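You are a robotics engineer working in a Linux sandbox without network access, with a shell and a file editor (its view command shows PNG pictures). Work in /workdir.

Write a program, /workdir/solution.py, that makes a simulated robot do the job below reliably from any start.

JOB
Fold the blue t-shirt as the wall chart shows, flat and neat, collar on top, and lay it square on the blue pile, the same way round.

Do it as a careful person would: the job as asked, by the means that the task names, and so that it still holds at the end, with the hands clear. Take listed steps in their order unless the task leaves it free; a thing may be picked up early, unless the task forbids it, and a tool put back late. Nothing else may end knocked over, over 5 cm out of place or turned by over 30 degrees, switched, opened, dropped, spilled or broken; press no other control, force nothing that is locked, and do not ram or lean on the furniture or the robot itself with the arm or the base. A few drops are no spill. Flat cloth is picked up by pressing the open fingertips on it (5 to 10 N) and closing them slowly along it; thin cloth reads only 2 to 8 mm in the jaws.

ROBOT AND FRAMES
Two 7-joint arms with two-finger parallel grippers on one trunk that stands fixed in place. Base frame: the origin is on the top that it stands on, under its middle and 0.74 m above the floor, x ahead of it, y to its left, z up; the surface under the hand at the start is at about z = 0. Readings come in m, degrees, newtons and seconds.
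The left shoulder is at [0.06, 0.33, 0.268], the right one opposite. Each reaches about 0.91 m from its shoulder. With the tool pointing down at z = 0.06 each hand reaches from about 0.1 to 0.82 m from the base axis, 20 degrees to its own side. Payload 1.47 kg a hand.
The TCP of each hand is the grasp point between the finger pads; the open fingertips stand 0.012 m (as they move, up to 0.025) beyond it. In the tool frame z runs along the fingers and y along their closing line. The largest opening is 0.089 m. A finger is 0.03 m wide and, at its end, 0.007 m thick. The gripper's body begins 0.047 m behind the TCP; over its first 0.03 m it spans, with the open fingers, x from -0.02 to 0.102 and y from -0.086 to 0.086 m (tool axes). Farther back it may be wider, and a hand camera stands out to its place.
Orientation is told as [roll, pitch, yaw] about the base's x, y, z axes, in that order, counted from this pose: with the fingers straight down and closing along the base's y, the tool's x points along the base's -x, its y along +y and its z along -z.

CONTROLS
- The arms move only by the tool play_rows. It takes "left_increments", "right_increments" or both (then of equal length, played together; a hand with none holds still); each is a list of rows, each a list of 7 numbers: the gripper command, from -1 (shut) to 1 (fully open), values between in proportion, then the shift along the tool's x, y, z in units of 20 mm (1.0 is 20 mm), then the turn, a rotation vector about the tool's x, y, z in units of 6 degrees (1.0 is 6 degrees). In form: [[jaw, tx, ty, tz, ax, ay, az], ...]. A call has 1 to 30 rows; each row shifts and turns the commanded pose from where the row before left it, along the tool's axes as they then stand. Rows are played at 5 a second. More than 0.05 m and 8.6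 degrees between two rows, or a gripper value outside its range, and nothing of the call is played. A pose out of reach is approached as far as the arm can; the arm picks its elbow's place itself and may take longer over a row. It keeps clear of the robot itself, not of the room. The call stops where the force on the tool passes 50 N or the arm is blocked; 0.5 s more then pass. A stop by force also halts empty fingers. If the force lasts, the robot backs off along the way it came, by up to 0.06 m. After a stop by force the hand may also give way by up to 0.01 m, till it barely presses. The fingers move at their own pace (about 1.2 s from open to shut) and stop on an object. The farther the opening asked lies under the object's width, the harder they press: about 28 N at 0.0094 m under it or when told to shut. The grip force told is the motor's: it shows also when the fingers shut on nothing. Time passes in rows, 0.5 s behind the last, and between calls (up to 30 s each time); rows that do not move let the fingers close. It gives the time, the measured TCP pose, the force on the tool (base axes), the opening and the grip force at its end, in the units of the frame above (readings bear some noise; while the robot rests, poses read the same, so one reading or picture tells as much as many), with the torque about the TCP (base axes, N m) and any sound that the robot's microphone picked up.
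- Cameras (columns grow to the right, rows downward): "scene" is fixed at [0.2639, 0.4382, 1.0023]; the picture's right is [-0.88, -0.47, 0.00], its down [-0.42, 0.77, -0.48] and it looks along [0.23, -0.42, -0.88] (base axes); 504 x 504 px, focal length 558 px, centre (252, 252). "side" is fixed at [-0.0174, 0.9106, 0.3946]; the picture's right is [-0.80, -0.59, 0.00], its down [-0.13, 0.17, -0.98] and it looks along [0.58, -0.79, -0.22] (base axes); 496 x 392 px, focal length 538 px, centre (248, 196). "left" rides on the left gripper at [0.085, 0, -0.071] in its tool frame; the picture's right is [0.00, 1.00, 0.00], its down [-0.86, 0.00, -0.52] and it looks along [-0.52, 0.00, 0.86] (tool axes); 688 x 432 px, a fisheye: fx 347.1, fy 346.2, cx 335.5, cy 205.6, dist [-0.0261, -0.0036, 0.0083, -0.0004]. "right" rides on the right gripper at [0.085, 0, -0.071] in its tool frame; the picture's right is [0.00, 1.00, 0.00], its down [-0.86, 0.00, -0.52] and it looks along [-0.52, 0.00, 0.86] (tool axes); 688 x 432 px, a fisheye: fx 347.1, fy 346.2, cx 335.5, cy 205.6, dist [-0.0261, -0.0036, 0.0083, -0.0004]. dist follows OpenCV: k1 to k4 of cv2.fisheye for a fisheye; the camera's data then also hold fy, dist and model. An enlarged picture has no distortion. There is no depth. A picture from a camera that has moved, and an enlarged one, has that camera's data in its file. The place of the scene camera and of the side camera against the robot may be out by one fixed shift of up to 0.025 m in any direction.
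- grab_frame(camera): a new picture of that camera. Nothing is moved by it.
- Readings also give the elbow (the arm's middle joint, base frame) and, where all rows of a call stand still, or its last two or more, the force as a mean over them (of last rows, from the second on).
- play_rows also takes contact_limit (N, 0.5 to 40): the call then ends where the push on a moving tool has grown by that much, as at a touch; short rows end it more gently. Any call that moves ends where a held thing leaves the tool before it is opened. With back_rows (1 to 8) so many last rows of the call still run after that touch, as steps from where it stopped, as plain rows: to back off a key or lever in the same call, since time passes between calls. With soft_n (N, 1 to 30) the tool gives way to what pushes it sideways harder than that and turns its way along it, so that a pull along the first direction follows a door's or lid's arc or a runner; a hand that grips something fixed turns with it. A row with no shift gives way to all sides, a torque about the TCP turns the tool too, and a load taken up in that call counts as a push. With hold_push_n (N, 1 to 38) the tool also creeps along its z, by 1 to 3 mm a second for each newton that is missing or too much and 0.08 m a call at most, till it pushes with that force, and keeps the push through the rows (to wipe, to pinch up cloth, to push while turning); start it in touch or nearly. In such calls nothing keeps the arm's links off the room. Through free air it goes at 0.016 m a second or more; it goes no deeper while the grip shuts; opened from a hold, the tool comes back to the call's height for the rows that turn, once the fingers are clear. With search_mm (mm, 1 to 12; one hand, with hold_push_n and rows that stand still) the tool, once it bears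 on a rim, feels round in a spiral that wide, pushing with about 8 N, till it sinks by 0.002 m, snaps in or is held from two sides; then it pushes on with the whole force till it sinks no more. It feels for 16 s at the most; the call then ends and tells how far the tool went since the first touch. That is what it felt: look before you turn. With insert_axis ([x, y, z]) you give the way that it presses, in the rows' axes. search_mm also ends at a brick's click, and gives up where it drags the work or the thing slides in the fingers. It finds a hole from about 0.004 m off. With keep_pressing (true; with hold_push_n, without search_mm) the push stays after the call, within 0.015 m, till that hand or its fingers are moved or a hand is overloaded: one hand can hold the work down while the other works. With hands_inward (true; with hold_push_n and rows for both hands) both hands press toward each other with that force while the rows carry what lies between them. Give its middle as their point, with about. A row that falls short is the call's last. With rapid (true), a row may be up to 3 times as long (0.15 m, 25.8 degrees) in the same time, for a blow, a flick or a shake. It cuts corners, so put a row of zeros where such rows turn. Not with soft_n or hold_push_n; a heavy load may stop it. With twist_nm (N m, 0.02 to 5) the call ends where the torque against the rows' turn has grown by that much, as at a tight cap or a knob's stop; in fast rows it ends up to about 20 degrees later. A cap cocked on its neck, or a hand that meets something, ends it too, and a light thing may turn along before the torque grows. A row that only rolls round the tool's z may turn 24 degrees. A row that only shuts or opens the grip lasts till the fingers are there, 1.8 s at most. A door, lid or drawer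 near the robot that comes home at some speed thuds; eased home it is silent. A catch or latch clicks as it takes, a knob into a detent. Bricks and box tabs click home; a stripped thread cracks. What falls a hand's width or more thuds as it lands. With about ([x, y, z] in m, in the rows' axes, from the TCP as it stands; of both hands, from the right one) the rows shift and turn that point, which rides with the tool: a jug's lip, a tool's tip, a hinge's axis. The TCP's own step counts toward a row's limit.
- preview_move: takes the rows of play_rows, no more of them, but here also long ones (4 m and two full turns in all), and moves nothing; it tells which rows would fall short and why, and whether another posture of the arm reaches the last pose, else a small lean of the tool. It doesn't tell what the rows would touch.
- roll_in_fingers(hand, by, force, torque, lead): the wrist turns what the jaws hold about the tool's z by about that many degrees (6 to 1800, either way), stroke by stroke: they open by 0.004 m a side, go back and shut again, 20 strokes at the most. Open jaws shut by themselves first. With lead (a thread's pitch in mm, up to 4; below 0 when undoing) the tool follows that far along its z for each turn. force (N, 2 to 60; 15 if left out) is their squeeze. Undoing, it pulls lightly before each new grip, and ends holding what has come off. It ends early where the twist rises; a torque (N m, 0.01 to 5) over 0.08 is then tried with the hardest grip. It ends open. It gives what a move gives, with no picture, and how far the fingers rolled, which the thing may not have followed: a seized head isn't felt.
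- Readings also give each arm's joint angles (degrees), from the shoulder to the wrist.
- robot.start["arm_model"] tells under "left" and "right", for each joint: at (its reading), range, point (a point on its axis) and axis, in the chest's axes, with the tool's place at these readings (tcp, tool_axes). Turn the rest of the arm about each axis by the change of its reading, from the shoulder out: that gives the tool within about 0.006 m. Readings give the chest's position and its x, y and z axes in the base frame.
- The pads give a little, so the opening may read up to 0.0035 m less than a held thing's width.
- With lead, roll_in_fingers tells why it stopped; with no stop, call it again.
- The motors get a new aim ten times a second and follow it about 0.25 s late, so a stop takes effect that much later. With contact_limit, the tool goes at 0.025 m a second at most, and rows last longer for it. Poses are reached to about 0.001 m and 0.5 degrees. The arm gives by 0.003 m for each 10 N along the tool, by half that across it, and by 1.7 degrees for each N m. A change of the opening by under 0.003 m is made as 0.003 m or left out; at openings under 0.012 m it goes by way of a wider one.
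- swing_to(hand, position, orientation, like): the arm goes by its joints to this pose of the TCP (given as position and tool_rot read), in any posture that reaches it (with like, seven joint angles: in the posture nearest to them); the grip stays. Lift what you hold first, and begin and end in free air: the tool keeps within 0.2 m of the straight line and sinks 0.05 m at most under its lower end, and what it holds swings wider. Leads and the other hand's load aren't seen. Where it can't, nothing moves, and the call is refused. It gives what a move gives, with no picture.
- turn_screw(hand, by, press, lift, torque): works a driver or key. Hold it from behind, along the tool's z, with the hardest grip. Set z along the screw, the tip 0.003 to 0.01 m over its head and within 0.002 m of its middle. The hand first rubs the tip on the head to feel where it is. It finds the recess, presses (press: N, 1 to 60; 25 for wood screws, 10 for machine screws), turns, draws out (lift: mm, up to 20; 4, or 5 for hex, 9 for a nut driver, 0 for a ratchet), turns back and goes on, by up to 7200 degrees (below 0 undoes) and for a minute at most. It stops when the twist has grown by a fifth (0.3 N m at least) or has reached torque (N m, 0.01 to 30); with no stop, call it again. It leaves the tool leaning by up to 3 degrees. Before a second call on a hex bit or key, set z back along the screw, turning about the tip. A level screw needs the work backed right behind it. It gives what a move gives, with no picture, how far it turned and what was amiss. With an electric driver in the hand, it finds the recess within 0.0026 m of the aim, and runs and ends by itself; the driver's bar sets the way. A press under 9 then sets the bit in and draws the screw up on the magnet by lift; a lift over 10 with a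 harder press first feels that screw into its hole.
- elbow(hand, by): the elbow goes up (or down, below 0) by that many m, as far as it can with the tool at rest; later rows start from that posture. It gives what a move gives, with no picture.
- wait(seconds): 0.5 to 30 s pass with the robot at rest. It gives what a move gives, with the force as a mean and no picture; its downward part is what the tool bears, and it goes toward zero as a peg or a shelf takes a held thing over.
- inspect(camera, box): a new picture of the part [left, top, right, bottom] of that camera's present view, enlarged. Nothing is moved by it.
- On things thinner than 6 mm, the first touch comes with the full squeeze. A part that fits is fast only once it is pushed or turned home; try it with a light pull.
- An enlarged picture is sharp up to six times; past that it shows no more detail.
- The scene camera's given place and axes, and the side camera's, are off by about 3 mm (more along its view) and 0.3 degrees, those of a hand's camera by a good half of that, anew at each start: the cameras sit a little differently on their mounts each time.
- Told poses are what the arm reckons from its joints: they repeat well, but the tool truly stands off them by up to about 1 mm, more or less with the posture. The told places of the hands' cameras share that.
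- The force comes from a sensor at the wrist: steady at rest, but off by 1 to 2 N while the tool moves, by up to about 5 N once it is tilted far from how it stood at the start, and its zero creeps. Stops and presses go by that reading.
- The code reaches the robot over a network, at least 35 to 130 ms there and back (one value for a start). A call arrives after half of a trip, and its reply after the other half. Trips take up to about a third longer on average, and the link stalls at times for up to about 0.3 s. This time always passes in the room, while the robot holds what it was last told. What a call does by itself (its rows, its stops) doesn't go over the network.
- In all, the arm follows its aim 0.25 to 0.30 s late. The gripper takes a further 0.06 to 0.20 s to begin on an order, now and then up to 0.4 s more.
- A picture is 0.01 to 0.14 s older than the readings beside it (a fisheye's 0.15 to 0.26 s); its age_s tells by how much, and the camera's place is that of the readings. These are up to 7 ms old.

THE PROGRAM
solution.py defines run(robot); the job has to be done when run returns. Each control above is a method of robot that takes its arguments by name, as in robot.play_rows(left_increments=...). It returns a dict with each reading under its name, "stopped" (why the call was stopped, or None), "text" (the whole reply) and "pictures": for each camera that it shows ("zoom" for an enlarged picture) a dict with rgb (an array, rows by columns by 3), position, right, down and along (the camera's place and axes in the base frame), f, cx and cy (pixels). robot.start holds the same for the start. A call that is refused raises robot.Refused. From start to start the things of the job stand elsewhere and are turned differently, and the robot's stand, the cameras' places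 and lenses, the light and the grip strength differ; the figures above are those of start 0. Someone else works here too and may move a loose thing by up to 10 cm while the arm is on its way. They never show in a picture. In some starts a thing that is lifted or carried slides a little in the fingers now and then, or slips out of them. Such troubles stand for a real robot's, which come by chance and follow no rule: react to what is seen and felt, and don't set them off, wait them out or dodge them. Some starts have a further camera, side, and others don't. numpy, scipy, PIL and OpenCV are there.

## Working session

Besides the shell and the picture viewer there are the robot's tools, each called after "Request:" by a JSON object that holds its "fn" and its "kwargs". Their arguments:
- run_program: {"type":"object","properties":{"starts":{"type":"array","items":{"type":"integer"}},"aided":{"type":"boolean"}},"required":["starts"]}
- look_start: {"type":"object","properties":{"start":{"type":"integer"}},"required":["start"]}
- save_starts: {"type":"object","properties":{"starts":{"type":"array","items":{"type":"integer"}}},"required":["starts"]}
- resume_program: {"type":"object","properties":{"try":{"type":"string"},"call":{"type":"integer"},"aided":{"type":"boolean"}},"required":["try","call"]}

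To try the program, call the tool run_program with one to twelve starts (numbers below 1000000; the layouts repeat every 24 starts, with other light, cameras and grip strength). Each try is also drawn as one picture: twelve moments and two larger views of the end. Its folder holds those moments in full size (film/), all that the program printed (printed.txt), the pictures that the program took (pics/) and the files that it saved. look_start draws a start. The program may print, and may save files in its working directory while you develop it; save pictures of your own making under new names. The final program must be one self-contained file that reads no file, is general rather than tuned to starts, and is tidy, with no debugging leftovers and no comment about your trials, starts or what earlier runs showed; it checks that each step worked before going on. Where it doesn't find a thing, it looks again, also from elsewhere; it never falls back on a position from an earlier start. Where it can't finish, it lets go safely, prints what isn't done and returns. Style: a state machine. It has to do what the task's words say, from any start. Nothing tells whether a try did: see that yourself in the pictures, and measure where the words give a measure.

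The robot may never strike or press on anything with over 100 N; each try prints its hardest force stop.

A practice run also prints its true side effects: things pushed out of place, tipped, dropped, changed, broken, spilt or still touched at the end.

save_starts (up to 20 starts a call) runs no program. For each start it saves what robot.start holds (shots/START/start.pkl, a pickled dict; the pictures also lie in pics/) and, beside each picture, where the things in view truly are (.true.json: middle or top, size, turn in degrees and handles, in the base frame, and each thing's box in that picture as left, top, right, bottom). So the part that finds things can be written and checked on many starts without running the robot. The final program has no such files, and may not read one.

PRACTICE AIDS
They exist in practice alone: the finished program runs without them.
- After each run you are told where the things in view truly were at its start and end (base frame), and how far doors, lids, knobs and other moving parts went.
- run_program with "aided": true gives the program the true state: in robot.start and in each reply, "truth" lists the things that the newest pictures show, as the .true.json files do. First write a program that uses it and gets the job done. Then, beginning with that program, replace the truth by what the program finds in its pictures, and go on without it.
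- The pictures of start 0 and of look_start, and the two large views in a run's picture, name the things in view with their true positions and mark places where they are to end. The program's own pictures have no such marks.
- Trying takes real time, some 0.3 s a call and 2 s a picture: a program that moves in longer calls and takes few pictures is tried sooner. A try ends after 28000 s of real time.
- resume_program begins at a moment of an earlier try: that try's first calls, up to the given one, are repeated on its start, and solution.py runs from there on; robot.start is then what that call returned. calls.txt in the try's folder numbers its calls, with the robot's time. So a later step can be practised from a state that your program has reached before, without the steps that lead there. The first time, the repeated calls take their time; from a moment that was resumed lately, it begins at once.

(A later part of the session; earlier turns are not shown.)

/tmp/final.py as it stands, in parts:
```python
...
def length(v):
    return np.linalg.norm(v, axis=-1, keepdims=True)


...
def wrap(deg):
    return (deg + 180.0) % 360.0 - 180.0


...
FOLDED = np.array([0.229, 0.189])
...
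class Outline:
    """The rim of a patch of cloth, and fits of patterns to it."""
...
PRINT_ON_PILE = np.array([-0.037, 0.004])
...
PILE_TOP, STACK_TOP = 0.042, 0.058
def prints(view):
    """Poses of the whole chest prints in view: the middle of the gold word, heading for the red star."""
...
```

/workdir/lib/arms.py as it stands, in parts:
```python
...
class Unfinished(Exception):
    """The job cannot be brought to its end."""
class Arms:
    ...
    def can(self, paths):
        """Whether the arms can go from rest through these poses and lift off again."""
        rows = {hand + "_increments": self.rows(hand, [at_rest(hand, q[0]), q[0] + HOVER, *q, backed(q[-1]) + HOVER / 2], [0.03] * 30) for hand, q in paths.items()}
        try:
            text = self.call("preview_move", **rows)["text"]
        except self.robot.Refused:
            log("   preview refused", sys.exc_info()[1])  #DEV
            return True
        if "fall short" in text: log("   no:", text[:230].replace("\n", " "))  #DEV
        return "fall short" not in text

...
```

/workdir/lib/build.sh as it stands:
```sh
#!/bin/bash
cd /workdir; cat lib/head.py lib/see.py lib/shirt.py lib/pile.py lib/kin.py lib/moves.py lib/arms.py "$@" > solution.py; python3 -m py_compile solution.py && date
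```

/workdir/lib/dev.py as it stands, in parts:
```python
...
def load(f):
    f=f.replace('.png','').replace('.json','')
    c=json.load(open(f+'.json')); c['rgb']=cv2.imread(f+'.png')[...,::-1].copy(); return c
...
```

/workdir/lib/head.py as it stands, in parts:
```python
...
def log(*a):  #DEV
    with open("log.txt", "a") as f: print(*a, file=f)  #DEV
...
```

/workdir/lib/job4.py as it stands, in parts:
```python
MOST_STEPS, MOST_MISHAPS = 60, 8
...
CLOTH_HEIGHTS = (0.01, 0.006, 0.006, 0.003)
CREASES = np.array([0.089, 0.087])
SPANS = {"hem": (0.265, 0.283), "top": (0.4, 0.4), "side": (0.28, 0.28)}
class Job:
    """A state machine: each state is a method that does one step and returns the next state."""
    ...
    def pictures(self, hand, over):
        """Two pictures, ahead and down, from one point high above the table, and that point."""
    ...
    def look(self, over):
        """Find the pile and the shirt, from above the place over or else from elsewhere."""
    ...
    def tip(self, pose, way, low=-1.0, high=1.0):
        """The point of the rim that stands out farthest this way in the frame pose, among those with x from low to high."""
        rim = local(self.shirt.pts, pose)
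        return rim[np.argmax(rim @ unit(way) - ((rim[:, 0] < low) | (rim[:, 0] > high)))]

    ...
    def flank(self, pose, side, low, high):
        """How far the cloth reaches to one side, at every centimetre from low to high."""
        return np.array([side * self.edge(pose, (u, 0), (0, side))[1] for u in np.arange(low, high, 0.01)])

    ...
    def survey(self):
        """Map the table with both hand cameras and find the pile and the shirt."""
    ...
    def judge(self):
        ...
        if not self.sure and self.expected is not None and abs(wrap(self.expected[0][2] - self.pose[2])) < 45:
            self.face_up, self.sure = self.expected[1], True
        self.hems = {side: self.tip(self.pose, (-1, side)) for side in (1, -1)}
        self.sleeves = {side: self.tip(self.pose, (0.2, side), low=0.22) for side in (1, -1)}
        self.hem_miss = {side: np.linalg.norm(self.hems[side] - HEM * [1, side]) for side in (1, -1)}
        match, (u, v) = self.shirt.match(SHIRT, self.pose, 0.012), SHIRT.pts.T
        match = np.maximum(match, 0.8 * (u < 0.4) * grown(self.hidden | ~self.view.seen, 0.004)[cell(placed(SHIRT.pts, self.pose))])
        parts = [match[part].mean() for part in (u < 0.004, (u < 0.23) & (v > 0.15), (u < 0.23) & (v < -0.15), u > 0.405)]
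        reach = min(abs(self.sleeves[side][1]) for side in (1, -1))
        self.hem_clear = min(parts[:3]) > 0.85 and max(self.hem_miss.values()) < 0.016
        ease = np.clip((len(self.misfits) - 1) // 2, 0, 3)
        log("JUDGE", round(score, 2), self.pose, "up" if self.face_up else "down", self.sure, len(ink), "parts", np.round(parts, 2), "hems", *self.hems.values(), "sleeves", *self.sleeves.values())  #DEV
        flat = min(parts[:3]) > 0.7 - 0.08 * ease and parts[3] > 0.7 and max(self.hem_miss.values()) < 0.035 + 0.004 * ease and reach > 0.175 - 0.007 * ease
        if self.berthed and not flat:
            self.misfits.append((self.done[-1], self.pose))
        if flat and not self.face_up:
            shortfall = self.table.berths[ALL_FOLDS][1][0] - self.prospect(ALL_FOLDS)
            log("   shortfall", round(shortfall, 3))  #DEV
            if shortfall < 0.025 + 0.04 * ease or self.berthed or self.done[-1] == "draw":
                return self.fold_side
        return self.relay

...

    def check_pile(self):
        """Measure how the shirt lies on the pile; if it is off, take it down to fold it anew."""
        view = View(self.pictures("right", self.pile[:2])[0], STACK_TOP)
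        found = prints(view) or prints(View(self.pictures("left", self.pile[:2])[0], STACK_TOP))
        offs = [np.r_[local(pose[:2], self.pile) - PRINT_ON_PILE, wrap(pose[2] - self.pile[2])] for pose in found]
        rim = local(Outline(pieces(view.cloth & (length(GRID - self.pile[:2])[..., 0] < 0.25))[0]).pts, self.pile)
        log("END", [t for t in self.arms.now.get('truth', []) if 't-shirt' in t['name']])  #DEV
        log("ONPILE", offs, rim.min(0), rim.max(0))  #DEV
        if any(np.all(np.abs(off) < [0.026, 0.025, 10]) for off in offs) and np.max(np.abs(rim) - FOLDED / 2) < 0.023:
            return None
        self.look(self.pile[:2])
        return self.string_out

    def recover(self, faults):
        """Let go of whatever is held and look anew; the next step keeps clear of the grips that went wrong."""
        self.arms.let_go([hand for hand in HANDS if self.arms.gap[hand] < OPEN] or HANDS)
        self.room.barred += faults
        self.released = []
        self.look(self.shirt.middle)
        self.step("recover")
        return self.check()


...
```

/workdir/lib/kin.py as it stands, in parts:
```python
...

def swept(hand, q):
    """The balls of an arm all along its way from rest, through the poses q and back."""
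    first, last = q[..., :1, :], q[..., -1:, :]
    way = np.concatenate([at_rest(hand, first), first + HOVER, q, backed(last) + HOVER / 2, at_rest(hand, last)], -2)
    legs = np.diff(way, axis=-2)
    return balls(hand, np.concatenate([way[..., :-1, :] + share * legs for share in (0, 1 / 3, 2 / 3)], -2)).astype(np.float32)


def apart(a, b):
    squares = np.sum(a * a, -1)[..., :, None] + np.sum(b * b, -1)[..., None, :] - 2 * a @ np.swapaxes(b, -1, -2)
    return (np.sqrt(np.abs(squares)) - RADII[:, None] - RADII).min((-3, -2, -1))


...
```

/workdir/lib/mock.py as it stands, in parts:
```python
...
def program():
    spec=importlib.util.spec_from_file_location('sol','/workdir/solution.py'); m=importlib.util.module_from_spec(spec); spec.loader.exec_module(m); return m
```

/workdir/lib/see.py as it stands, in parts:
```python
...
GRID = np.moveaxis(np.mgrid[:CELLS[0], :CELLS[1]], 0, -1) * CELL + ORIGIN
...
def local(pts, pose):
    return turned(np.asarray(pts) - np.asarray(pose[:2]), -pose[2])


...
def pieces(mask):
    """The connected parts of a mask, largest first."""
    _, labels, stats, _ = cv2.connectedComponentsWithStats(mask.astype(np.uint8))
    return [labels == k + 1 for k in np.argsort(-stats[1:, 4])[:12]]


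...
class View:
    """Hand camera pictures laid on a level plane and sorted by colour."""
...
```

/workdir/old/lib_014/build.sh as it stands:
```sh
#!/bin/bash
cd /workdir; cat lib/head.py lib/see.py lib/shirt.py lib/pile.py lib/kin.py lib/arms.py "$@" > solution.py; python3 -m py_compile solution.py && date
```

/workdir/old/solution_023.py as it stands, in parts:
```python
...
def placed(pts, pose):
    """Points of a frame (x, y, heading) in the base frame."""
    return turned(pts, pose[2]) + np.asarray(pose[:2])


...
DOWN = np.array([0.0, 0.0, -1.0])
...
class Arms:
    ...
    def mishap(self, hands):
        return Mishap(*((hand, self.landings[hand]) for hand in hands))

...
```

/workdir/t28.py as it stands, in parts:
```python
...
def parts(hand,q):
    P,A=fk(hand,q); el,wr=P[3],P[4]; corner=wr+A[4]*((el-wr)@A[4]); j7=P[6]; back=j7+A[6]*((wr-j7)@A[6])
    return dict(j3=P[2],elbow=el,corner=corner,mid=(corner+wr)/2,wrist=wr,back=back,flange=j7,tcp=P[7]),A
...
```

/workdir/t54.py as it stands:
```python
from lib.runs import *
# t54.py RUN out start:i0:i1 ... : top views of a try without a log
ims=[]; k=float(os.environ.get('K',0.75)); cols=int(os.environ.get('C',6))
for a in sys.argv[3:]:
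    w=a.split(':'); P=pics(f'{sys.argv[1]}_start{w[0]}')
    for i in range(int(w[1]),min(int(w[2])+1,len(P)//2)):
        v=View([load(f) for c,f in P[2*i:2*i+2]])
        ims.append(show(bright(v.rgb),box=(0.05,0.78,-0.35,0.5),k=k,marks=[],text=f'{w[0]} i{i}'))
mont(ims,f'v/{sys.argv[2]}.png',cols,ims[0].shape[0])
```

```bash
cd /workdir; python3 - <<'E'
def sub(p,a,b):
    s=open(p).read(); assert s.count(a)==1,(p,a); open(p,'w').write(s.replace(a,b))
sub('lib/kin.py','''def swept(hand, q):
    """The balls of an arm all along its way from rest, through the poses q and back."""''','''def swept(hand, q, steps=3):
    """The balls of an arm all along its way from rest, through the poses q and back, at so many steps of each leg."""''')
sub('lib/kin.py','for share in (0, 1 / 3, 2 / 3)], -2))','for share in np.arange(steps) / steps], -2))')
sub('lib/arms.py','''        """Whether the arms can go from rest through these poses and lift off again."""
''','''        """Whether the arms can go from rest through these poses and lift off again, without meeting each other."""
        if len(paths) > 1 and apart(*(swept(hand, q, 15) for hand, q in paths.items())) < -0.005:
            log("   no: arms meet", round(float(apart(*(swept(hand, q, 15) for hand, q in paths.items()))), 3), round(float(apart(*(swept(hand, q) for hand, q in paths.items()))), 3))  #DEV
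            return False
''')
j='lib/job4.py'
sub(j,'CREASES = np.array([0.089, 0.087])','CREASES = np.array([0.085, 0.087])')
sub(j,'''        reach = min(abs(self.sleeves[side][1]) for side in (1, -1))
''','''        reach = min(abs(self.sleeves[side][1]) for side in (1, -1))
        collar_miss = 0.0 if self.done[-1] == "draw" else abs(np.mean([self.tip(self.pose, (1, 0.2 * side))[1] for side in (1, -1)]))
''')
sub(j,'''"sleeves", *self.sleeves.values())  #DEV''','''"sleeves", *self.sleeves.values(), "collar", round(collar_miss, 3))  #DEV''')
sub(j,'''        flat = min(parts[:3]) > 0.7 - 0.08 * ease and parts[3] > 0.7 and max(self.hem_miss.values()) < 0.035 + 0.004 * ease and reach > 0.175 - 0.007 * ease
''','''        flat = (min(parts[:3]) > 0.7 - 0.08 * ease and parts[3] > 0.7 and max(self.hem_miss.values()) < 0.035 + 0.004 * ease
                and reach > 0.175 - 0.007 * ease and collar_miss < 0.01 + 0.004 * ease)
''')
s=open(j).read()
old=s[s.index('    def check_pile(self):'):s.index('    def recover(self')]
new='''    def check_pile(self):
        """Measure how the shirt lies on the pile; if it is off or a layer sticks out, take it down to fold it anew."""
        view = View(self.pictures("right", self.pile[:2])[0], STACK_TOP)
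        self.shirt = Outline(pieces(view.cloth & (length(GRID - self.pile[:2])[..., 0] < 0.25))[0])
        overhang = np.max(np.abs(local(self.shirt.pts, self.pile)) - FOLDED / 2)
        log("END", [t for t in self.arms.now.get('truth', []) if 't-shirt' in t['name']])  #DEV
        for pose in prints(view) or prints(View(self.pictures("left", self.pile[:2])[0], STACK_TOP)):
            off = np.r_[local(pose[:2], self.pile) - PRINT_ON_PILE, wrap(pose[2] - self.pile[2])]
            flanks = np.array([self.flank(self.pile + [0, 0, off[2] / 2], side, -0.09, 0.085) for side in (1, -1)])
            bulge = np.max(flanks.max(1) - np.median(flanks, 1))
            log("ONPILE", off, "overhang", round(overhang, 4), "bulge", round(bulge, 4), *np.round(flanks * 1000).astype(int))  #DEV
            if np.all(np.abs(off) < [0.026, 0.025, 10]) and overhang < 0.023 and bulge < 0.0135:
                return None
        if len(self.done) > MOST_STEPS / 2:
            raise Unfinished("the shirt lies on the pile, but may not be neat enough")
        self.look(self.pile[:2])
        return self.string_out

'''
open(j,'w').write(s.replace(old,new))
E
cat > t64.py <<'E'
from lib.runs import *
from lib.mock import program
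import pickle
P=program(); os.chdir('/tmp'); open('log.txt','w').close()
for run,pile,off,rim,fs in pickle.load(open('/tmp/ends.pkl','rb')):
    j=P.Job.__new__(P.Job); j.pile=pile; j.done=[None]*40; j.pictures=lambda h,o:([load(f) for f in fs],None)
    j.arms=type('A',(),{'now':{}})
    try: r=j.check_pile()
    except P.Unfinished: r='REDO'
    l=open('log.txt').readlines()[-1]
    print(run[9:],round(float(re.search(r'bulge (\S+)',l)[1])*1000,1),r or '',end=' | ')
E
bash lib/build.sh lib/job4.py; OMP_NUM_THREADS=1 python3 t64.py
```

```text
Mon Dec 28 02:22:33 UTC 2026
72 4.5  | 74 3.5  | 75 7.6  | 78 6.0  | 81 3.2  | 85 3.4  | 91 4.1 REDO | 94 7.9  | 100 11.2  | 104 8.2  | 107 6.4  | 111 1.1  | 112 5.1  | 113 9.8  | 116 5.7  | 117 7.8  | 136 3.9  | 1000 3.6  | 1001 10.8  | 1002 6.2  | 1003 6.8  | 1004 10.1  | 1005 6.5  | 1006 11.2  | 1007 13.1  | 1008 2.0  | 1009 8.3  | 1011 9.9  | 1012 7.9  | 1013 5.2  | 1014 11.3  | 1015 7.9  | 1016 13.0  | 1017 4.7  | 1018 10.4  | 1019 7.9  | 1020 6.6  | 1021 3.2  | 1022 4.3  | 1023 10.2  | 
```

```bash
cd /workdir; python3 - <<'E'
def sub(p,a,b):
    s=open(p).read(); assert s.count(a)==1,(p,a); open(p,'w').write(s.replace(a,b))
j='lib/job4.py'
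sub(j,'''        """Measure how the shirt lies on the pile; if it is off or a layer sticks out, take it down to fold it anew."""
''','''        """Measure how the shirt lies on the pile; if it is off or a layer sticks out, take it down to fold it anew.

        While many steps are left, a layer may stick out only as far as the chart allows.
        """
''')
sub(j,'bulge < 0.0135:','bulge < np.interp(len(self.done), (15, 35), (0.0105, 0.015)):')
sub(j,'''        if len(self.done) > MOST_STEPS / 2:
            raise Unfinished("the shirt lies on the pile, but may not be neat enough")''','''        if len(self.done) > MOST_STEPS - 20:
            raise Unfinished("the shirt lies on the pile, but not neatly enough")''')
E
cat > lib/e24.py <<'E'


def run(robot):
    job = Job(robot)
    try:
        job.survey()
        job.folds, job.pose, job.face_up, job.sure = (), np.array([0.747, 0.11, 160.2]), False, True
        job.look(placed((0.345, 0), job.pose))
        state = job.check_packet
        while state and len(job.done) < 5:
            try:
                state = state()
                if state is None and job.done.count("string") == 0:
                    log("FORCED TAKE-DOWN"); job.look(job.pile[:2]); state = job.string_out
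            except Mishap as mishap:
                log("MISHAP", mishap); state = job.recover(mishap.args)
    except Exception:
        import traceback; log(traceback.format_exc())
E
bash lib/build.sh lib/job4.py lib/e24.py; sed -n 303,313p runs/023_start1016/calls.txt
```

```text
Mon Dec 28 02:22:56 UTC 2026
303 606.9 s swing_to
304 608.8 s play_rows
305 608.9 s grab_frame
306 610.5 s play_rows
307 610.6 s grab_frame
308 611.9 s play_rows
309 613.9 s play_rows
310 614.0 s grab_frame
311 615.7 s play_rows
312 615.8 s grab_frame
313 618.0 s play_rows
```

Request:
{"fn": "resume_program", "kwargs": {"try": "023_start1016", "call": 308, "aided": true}}

```text
start 1016: the program ran to its end; ended at 795 s after 95 calls; force stops 0; side effects: none; picture: runs/024_start1016/film.png
truly, at the start (base frame, m): blue t-shirt middle [0.342, 0.313, 0.022], its own corners (two of the hem, then the upper outer ends) [[0.35, 0.344, 0.001], [0.323, 0.33, 0.002], [0.347, 0.256, 0.001], [0.269, 0.363, 0.006]], the middle of its top edge [0.42, 0.292, 0.012], 25% lying open; folded blue t-shirt middle [0.234, 0.021, 0.031], turned -66.0 degrees; star paperweight middle [0.255, 0.621, 0.008], turned -82.0 degrees; folded blue t-shirt middle [0.241, 0.028, 0.01], turned -68.0 degrees; heart paperweight middle [0.163, 0.621, 0.008], turned -100.0 degrees; minute hand middle [0.446, -0.226, 0.004], turned -82.0 degrees; small hour marker middle [0.353, -0.222, 0.012], turned -90.0 degrees; large hour marker middle [0.308, -0.222, 0.012], turned -90.0 degrees; small hour marker middle [0.353, -0.267, 0.012], turned -90.0 degrees; small hour marker middle [0.263, -0.222, 0.012], turned -90.0 degrees; hour hand middle [0.437, -0.292, 0.004], turned -82.0 degrees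; small hour marker middle [0.308, -0.267, 0.012], turned -90.0 degrees
truly, at the end (base frame, m): blue t-shirt middle [0.484, 0.254, 0.017], its own corners (two of the hem, then the upper outer ends) [[0.472, 0.448, 0.015], [0.452, 0.327, 0.027], [0.515, 0.093, 0.023], [0.424, 0.159, 0.026]], the middle of its top edge [0.475, 0.133, 0.001], 34% lying open; large hour marker middle [0.308, -0.222, 0.012], turned -90.0 degrees; small hour marker middle [0.308, -0.267, 0.012], turned -90.0 degrees; small hour marker middle [0.263, -0.222, 0.012], turned -90.0 degrees; large hour marker middle [0.263, -0.267, 0.012], turned -90.0 degrees; small hour marker middle [0.353, -0.222, 0.012], turned -90.0 degrees; small hour marker middle [0.353, -0.267, 0.012], turned -90.0 degrees; small hour marker middle [0.308, -0.312, 0.012], turned -90.0 degrees; small hour marker middle [0.263, -0.312, 0.012], turned -90.0 degrees; large hour marker middle [0.353, -0.312, 0.012], turned -90.0 degrees; marker holder middle [0.308, -0.289, 0.004], turned -90.0 degrees; large hour marker middle [0.308, -0.357, 0.012], turned -90.0 degrees; small hour marker middle [0.263, -0.357, 0.012], turned -90.0 degrees; small hour marker middle [0.353, -0.357, 0.012], turned -90.0 degrees; minute hand middle [0.446, -0.226, 0.004], turned -82.0 degrees; hour hand middle [0.437, -0.292, 0.004], turned -82.0 degrees
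truly, parts that move: teal mailer right lid wing turns from 90 (shut) to 0 (open) degrees: 0 at the start, 0 to 0 on the way, 0 at the end; teal mailer right back ear turns from 90 (shut) to 0 (open) degrees: 0 at the start, 0 to 0 on the way, 0 at the end; teal mailer right inner wall turns from 90 (shut) to 0 (open) degrees: 0 at the start, 0 to 0 on the way, 0 at the end; teal mailer right wall top turns from 90 (shut) to 0 (open) degrees: 0 at the start, 0 to 0 on the way, 0 at the end; teal mailer right outer wall turns from 90 (shut) to 0 (open) degrees: -0 at the start, -0 to -0 on the way, -0 at the end; teal mailer tuck flap turns from 90 (shut) to 0 (open) degrees: -0 at the start, -0 to -0 on the way, -0 at the end; teal mailer lid turns from 90 (shut) to 0 (open) degrees: -0 at the start, -0 to -0 on the way, -0 at the end; teal mailer back wall turns from 90 (shut) to 0 (open) degrees: -0 at the start, -0 to -0 on the way, -0 at the end
```

```bash
cd /workdir; grep -v "poise\|pictures\|^BERTHS\|^END" runs/024_start1016/log.txt | sed 's/  */ /g; s/\[ /[/g; s/\] \[[0-9-]*, [0-9-]*, .*$/]/' | cut -c1-230 | head -60; grep "^END" runs/024_start1016/log.txt | cut -c1-600; OMP_NUM_THREADS=1 K=0.85 C=4 python3 t54.py 024 a 1016:3:14
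```

```text
LOOK 15 pile [0.232 0.024 24.017] area 0.0372 [[0.327, 0.289, 0.002], [0.302, 0.221, 0.006], [0.44, 0.275, 0.01], [0.388, 0.213, 0.014]] [0.334, 0.259, 0.002] 0.26 0.035
LOOK 20 pile [0.232 0.025 24.221] area 0.0362 [[0.327, 0.289, 0.002], [0.302, 0.221, 0.006], [0.44, 0.275, 0.01], [0.388, 0.213, 0.014]] [0.334, 0.259, 0.002] 0.26 0.035
PACKET [0.518 0.192 159.935] at [0.243 0. ] [0.211 0.178] out 0.002 fill 0.963
 way 0.02 (np.float64(0.02), [[-110.0, -14.0, -10.0], [-66.0, 2.0, -8.0]], [[-110.0, -5.0, 17.0], [-66.0, -7.0, 11.0]])
TURN [0.746 0.109 159.935] [0.232 0.019 24.332]
#30 [2377s t=678.4] transfer/take | l [0.534 0.254 0.035] [-110 -14 -9] F[0.1, -0.1, 0.5] w54.1 | r [0.491 0.134 0.036] [-110 -4 17] F[0.2, -0.2, 0.2] w54.1 [14, 27, -11, 110, 18, 59, -118]
#31 [2381s t=679.6] transfer/take | l [0.535 0.254 0.012] [-110 -14 -10] F[0.2, -0.3, 0.3] w54.1 | r [0.49 0.134 0.013] [-110 -5 17] F[0.1, -0.1, 0.2] w54.1 [13, 29, -10, 110, 19, 56, -118]
#32 [2398s t=681.9] transfer/take | l [0.512 0.262 0.008] [-110 -14 -10] F[2.4, -1.4, 8.7] w7.1 | r [0.469 0.146 0.008] [-110 -4 17] F[2.0, -0.5, 7.5] w7.1 [13, 26, -10, 117, 18, 53, -120]
#33 [2449s t=687.3] transfer/carry | l [0.127 0.044 0.058] [-65 2 -9] F[2.6, -1.7, 2.4] w6.9 | r [0.181 -0.077 0.057] [-66 -7 11] F[0.4, 2.5, 2.0] w6.9
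#34 [2467s t=689.5] transfer/let_go | l [0.119 0.042 0.055] [-65 2 -9] F[0.1, -0.6, 0.5] w21.6 | r [0.174 -0.08 0.056] [-66 -7 10] F[-0.1, 0.0, 0.5] w21.6
#35 [2473s t=690.8] transfer/let_go | l [0.118 0.048 0.141] [-65 2 -9] F[0.4, -0.3, -0.1] w21.6 | r [0.178 -0.088 0.141] [-66 -7 10] F[0.0, -0.3, 0.1] w21.6
ONPILE [-0.002 0.005 -2.11 ] overhang 0.0096 bulge 0.0125 [84 83 82 83 83 83 84 84 86 87 88 89 91 94 97 95 85 84] [87 88 91 92 92 93 95 96 97 98 100 101 102 103 103 103 100 92]
LOOK 64 pile [0.232 0.019 24.332] area 0.0288 [[0.285, 0.1, 0.046], [0.339, -0.014, 0.049], [0.228, 0.072, 0.068], [0.262, -0.002, 0.063]] [0.317, 0.059, 0.043] 0.27 0.079
STRING left [0.348 -0.009] [0.48 0.53 -90. ] 0.041
#67 [2523s t=732.1] transfer/take | l [0.329 -0.004 0.105] [-109 0 0] F[-0.3, 0.0, -0.1] w40.5 | r [0.3 -0.24 0.38] [-22 0 0] F[0.0, -0.3, 0.4] w88.8 [33, 0, 18, 134, 0, 46, -58]
#68 [2524s t=733.1] transfer/take | l [0.33 -0.002 0.082] [-109 0 0] F[0.1, -0.1, 0.2] w40.5 | r [0.3 -0.24 0.38] [-22 0 0] F[-0.1, -0.3, 0.3] w88.8 [33, 3, 18, 136, -1, 41, -57]
#69 [2610s t=744.2] transfer/take | l [0.33 -0.003 0.048] [-109 0 0] F[-1.5, 1.2, 6.2] w8.0 | r [0.3 -0.24 0.38] [-22 0 0] F[-0.3, -0.3, 0.3] w88.8 [33, 8, 18, 137, -4, 36, -55]
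#70 [2637s t=748.5] transfer/carry | l [0.479 0. 0.521] [-96 14 -11] F[0.3, -0.1, -0.1] w6.4 | r [0.3 -0.24 0.38] [-22 0 0] F[-0.2, -0.4, 0.3] w88.8
#71 [2664s t=753.3] transfer/carry | l [0.478 0.531 0.012] [-32 0 0] F[0.2, -0.5, 0.6] w3.9 | r [0.3 -0.24 0.38] [-22 0 0] F[-0.2, -0.3, 0.4] w88.8
#72 [2669s t=754.6] transfer/let_go | l [0.478 0.531 0.012] [-32 0 0] F[0.2, -0.2, 0.1] w23.9 | r [0.3 -0.24 0.38] [-22 0 0] F[-0.2, -0.3, 0.3] w88.8
#73 [2674s t=755.9] transfer/let_go | l [0.478 0.531 0.098] [-32 0 0] F[0.0, -0.2, 0.2] w23.9 | r [0.3 -0.24 0.38] [-22 0 0] F[-0.2, -0.3, 0.3] w88.8
LOOK 80 pile [0.235 0.022 20.588] area 0.0543 [[0.475, 0.122, 0.002], [0.595, 0.173, 0.008], [0.527, 0.407, 0.001], [0.457, 0.254, 0.001]] [0.445, 0.485, 0.003] 0.38 0.037
JUDGE unknown [] 0.433
STRING left [0.423 0.127] [0.48 0.53 -90. ] 0.041
#82 [2692s t=770.0] transfer/take | l [0.423 0.126 0.028] [-34 0 0] F[0.2, -0.3, -0.3] w40.0 | r [0.3 -0.24 0.38] [-22 0 0] F[-0.2, -0.4, 0.4] w88.8 [28, 8, 1, 140, 0, 32, -5]
#83 [2697s t=771.2] transfer/take | l [0.423 0.126 0.005] [-34 0 0] F[0.2, -0.4, 1.2] w40.0 | r [0.3 -0.24 0.38] [-22 0 0] F[0.0, -0.3, 0.4] w88.8 [28, 12, 1, 140, 0, 27, -4]
#84 [2711s t=773.4] transfer/take | l [0.435 0.142 0.004] [-34 0 -1] F[-0.8, -1.7, 6.4] w2.1 | r [0.3 -0.24 0.38] [-22 0 0] F[-0.1, -0.5, 0.5] w88.8 [26, 12, 0, 140, 1, 27, -8]
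#85 [2732s t=778.1] transfer/carry | l [0.479 -0.001 0.521] [-45 14 -11] F[0.5, -0.1, -0.4] w2.1 | r [0.3 -0.24 0.38] [-22 0 0] F[-0.1, -0.4, 0.6] w88.8
#86 [2754s t=783.0] transfer/carry | l [0.485 0.53 0.012] [18 0 0] F[0.0, -0.5, 0.6] w2.1 | r [0.3 -0.24 0.38] [-22 0 0] F[-0.3, -0.3, 0.5] w88.8
#87 [2760s t=784.4] transfer/let_go | l [0.485 0.53 0.012] [18 0 0] F[0.1, -0.1, 0.3] w23.9 | r [0.3 -0.24 0.38] [-22 0 0] F[-0.3, -0.3, 0.6] w88.8
#88 [2765s t=785.7] transfer/let_go | l [0.485 0.531 0.097] [18 0 0] F[0.2, -0.7, 0.0] w23.9 | r [0.3 -0.24 0.38] [-22 0 0] F[-0.5, -0.4, 0.6] w88.8
LOOK 95 pile [0.236 0.021 19.489] area 0.0491 [[0.472, 0.448, 0.015], [0.452, 0.327, 0.027], [0.515, 0.093, 0.023], [0.424, 0.159, 0.026]] [0.475, 0.133, 0.001] 0.34 0.052
END [{'name': 'blue t-shirt', 'centre': [0.218, 0.011, 0.056], 'corners': [[0.103, 0.056, 0.062], [0.167, -0.102, 0.058], [0.342, -0.034, 0.046], [0.282, 0.131, 0.049]], 'top_z': 0.079, 'own_corners': [[0.285, 0.1, 0.046], [0.339, -0.014, 0.049], [0.228, 0.072, 0.068], [0.262, -0.002, 0.063]], 'lies_open': 0.27, 'neck': [0.317, 0.059, 0.043]}]
```

View /workdir/v/a.png

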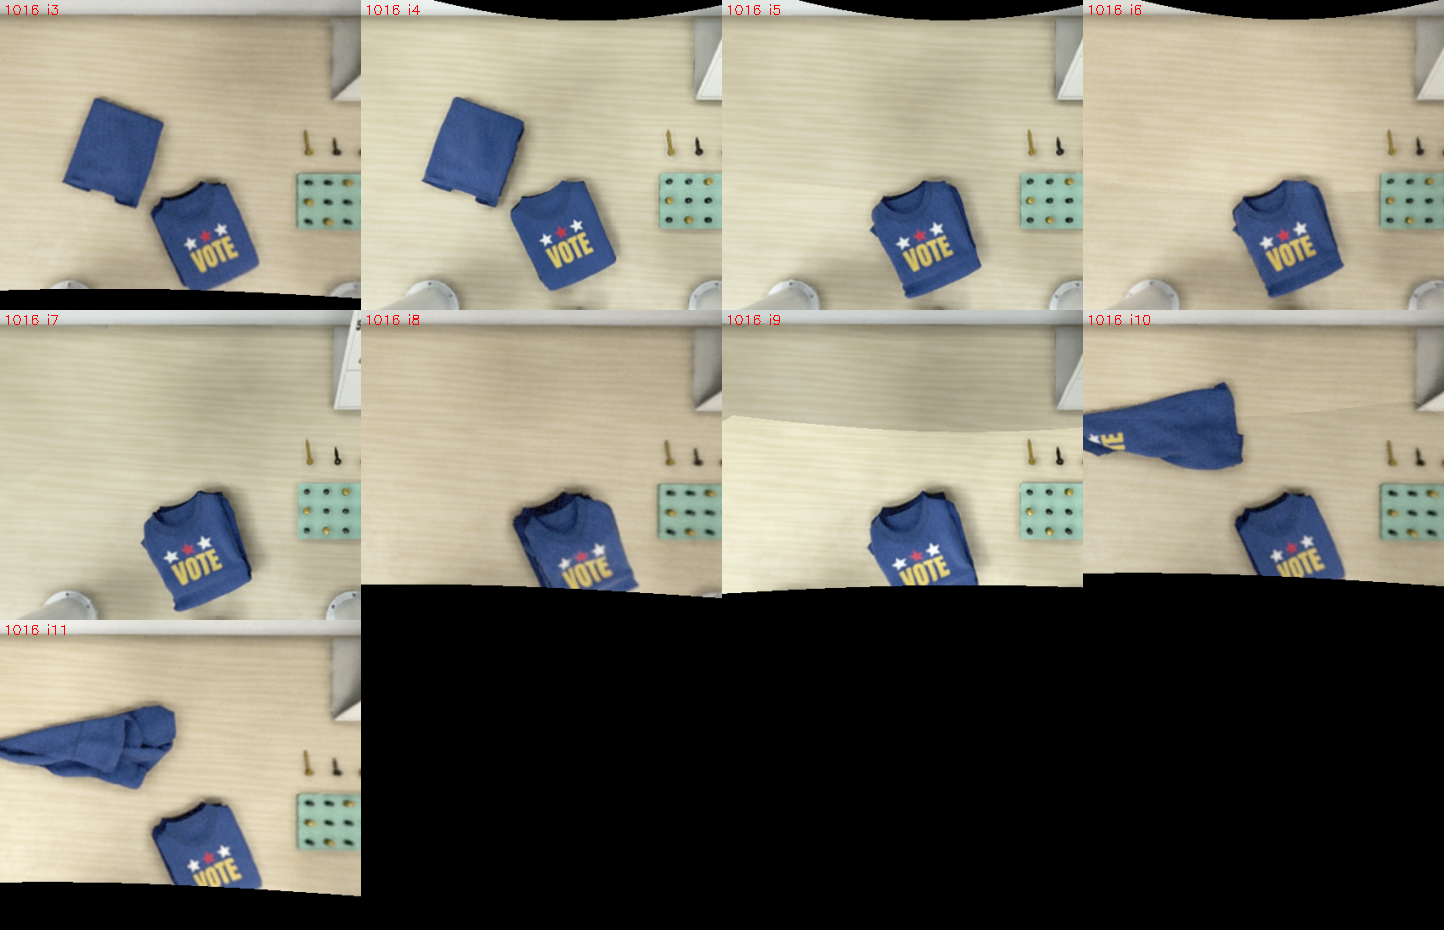

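```bash
cd /workdir; ls; ls lib; wc -l lib/*.py; cat lib/e24.py; cat lib/build.sh
```

```text
__pycache__
e.py
e1.py
e2.py
e3.py
e4.py
e5.py
fz.py
lg.py
lib
log.txt
old
pics
runs
shots
solution.py
sq.py
start0
t.py
t10.py
t11.py
t12.py
t13.py
t14.py
t15.py
t16.py
t17.py
t18.py
t19.py
t2.py
t20.py
t21.py
t22.py
t23.py
t24.py
t25.py
t26.py
t27.py
t28.py
t29.py
t3.py
t30.py
t31.py
t32.py
t33.py
t34.py
t35.py
t36.py
t37.py
t38.py
t39.py
t4.py
t40.py
t41.py
t42.py
t43.py
t44.py
t45.py
t46.py
t47.py
t48.py
t49.py
t5.py
t50.py
t51.py
t52.py
t53.py
t54.py
t55.py
t56.py
t57.py
t58.py
t59.py
t6.py
t60.py
t61.py
t62.py
t63.py
t64.py
t7.py
t8.py
t9.py
v
x.py
z.py
arms.py
base.py
build.sh
cam.py
dev.py
e15.py
e17.py
e19.py
e24.py
exp.py
head.py
job1.py
job2.py
job2core.py
job3.py
job4.py
kin.py
mock.py
mont.py
moves.py
pile.py
runs.py
s.py
see.py
shape.py
shirt.py
tidy.py
vis.py
   191 lib/arms.py
   108 lib/base.py
    29 lib/cam.py
    36 lib/dev.py
    37 lib/e15.py
    32 lib/e17.py
    40 lib/e19.py
    18 lib/e24.py
   207 lib/exp.py
    65 lib/head.py
   418 lib/job1.py
   444 lib/job2.py
   423 lib/job2core.py
   506 lib/job3.py
   513 lib/job4.py
   200 lib/kin.py
    64 lib/mock.py
    13 lib/mont.py
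   266 lib/moves.py
    41 lib/pile.py
    34 lib/runs.py
     3 lib/s.py
   127 lib/see.py
    89 lib/shape.py
   111 lib/shirt.py
     4 lib/tidy.py
    34 lib/vis.py
  4053 total


def run(robot):
    job = Job(robot)
    try:
        job.survey()
        job.folds, job.pose, job.face_up, job.sure = (), np.array([0.747, 0.11, 160.2]), False, True
        job.look(placed((0.345, 0), job.pose))
        state = job.check_packet
        while state and len(job.done) < 5:
            try:
                state = state()
                if state is None and job.done.count("string") == 0:
                    log("FORCED TAKE-DOWN"); job.look(job.pile[:2]); state = job.string_out
            except Mishap as mishap:
                log("MISHAP", mishap); state = job.recover(mishap.args)
    except Exception:
        import traceback; log(traceback.format_exc())
#!/bin/bash
cd /workdir; cat lib/head.py lib/see.py lib/shirt.py lib/pile.py lib/kin.py lib/moves.py lib/arms.py "$@" > solution.py; python3 -m py_compile solution.py && date
```

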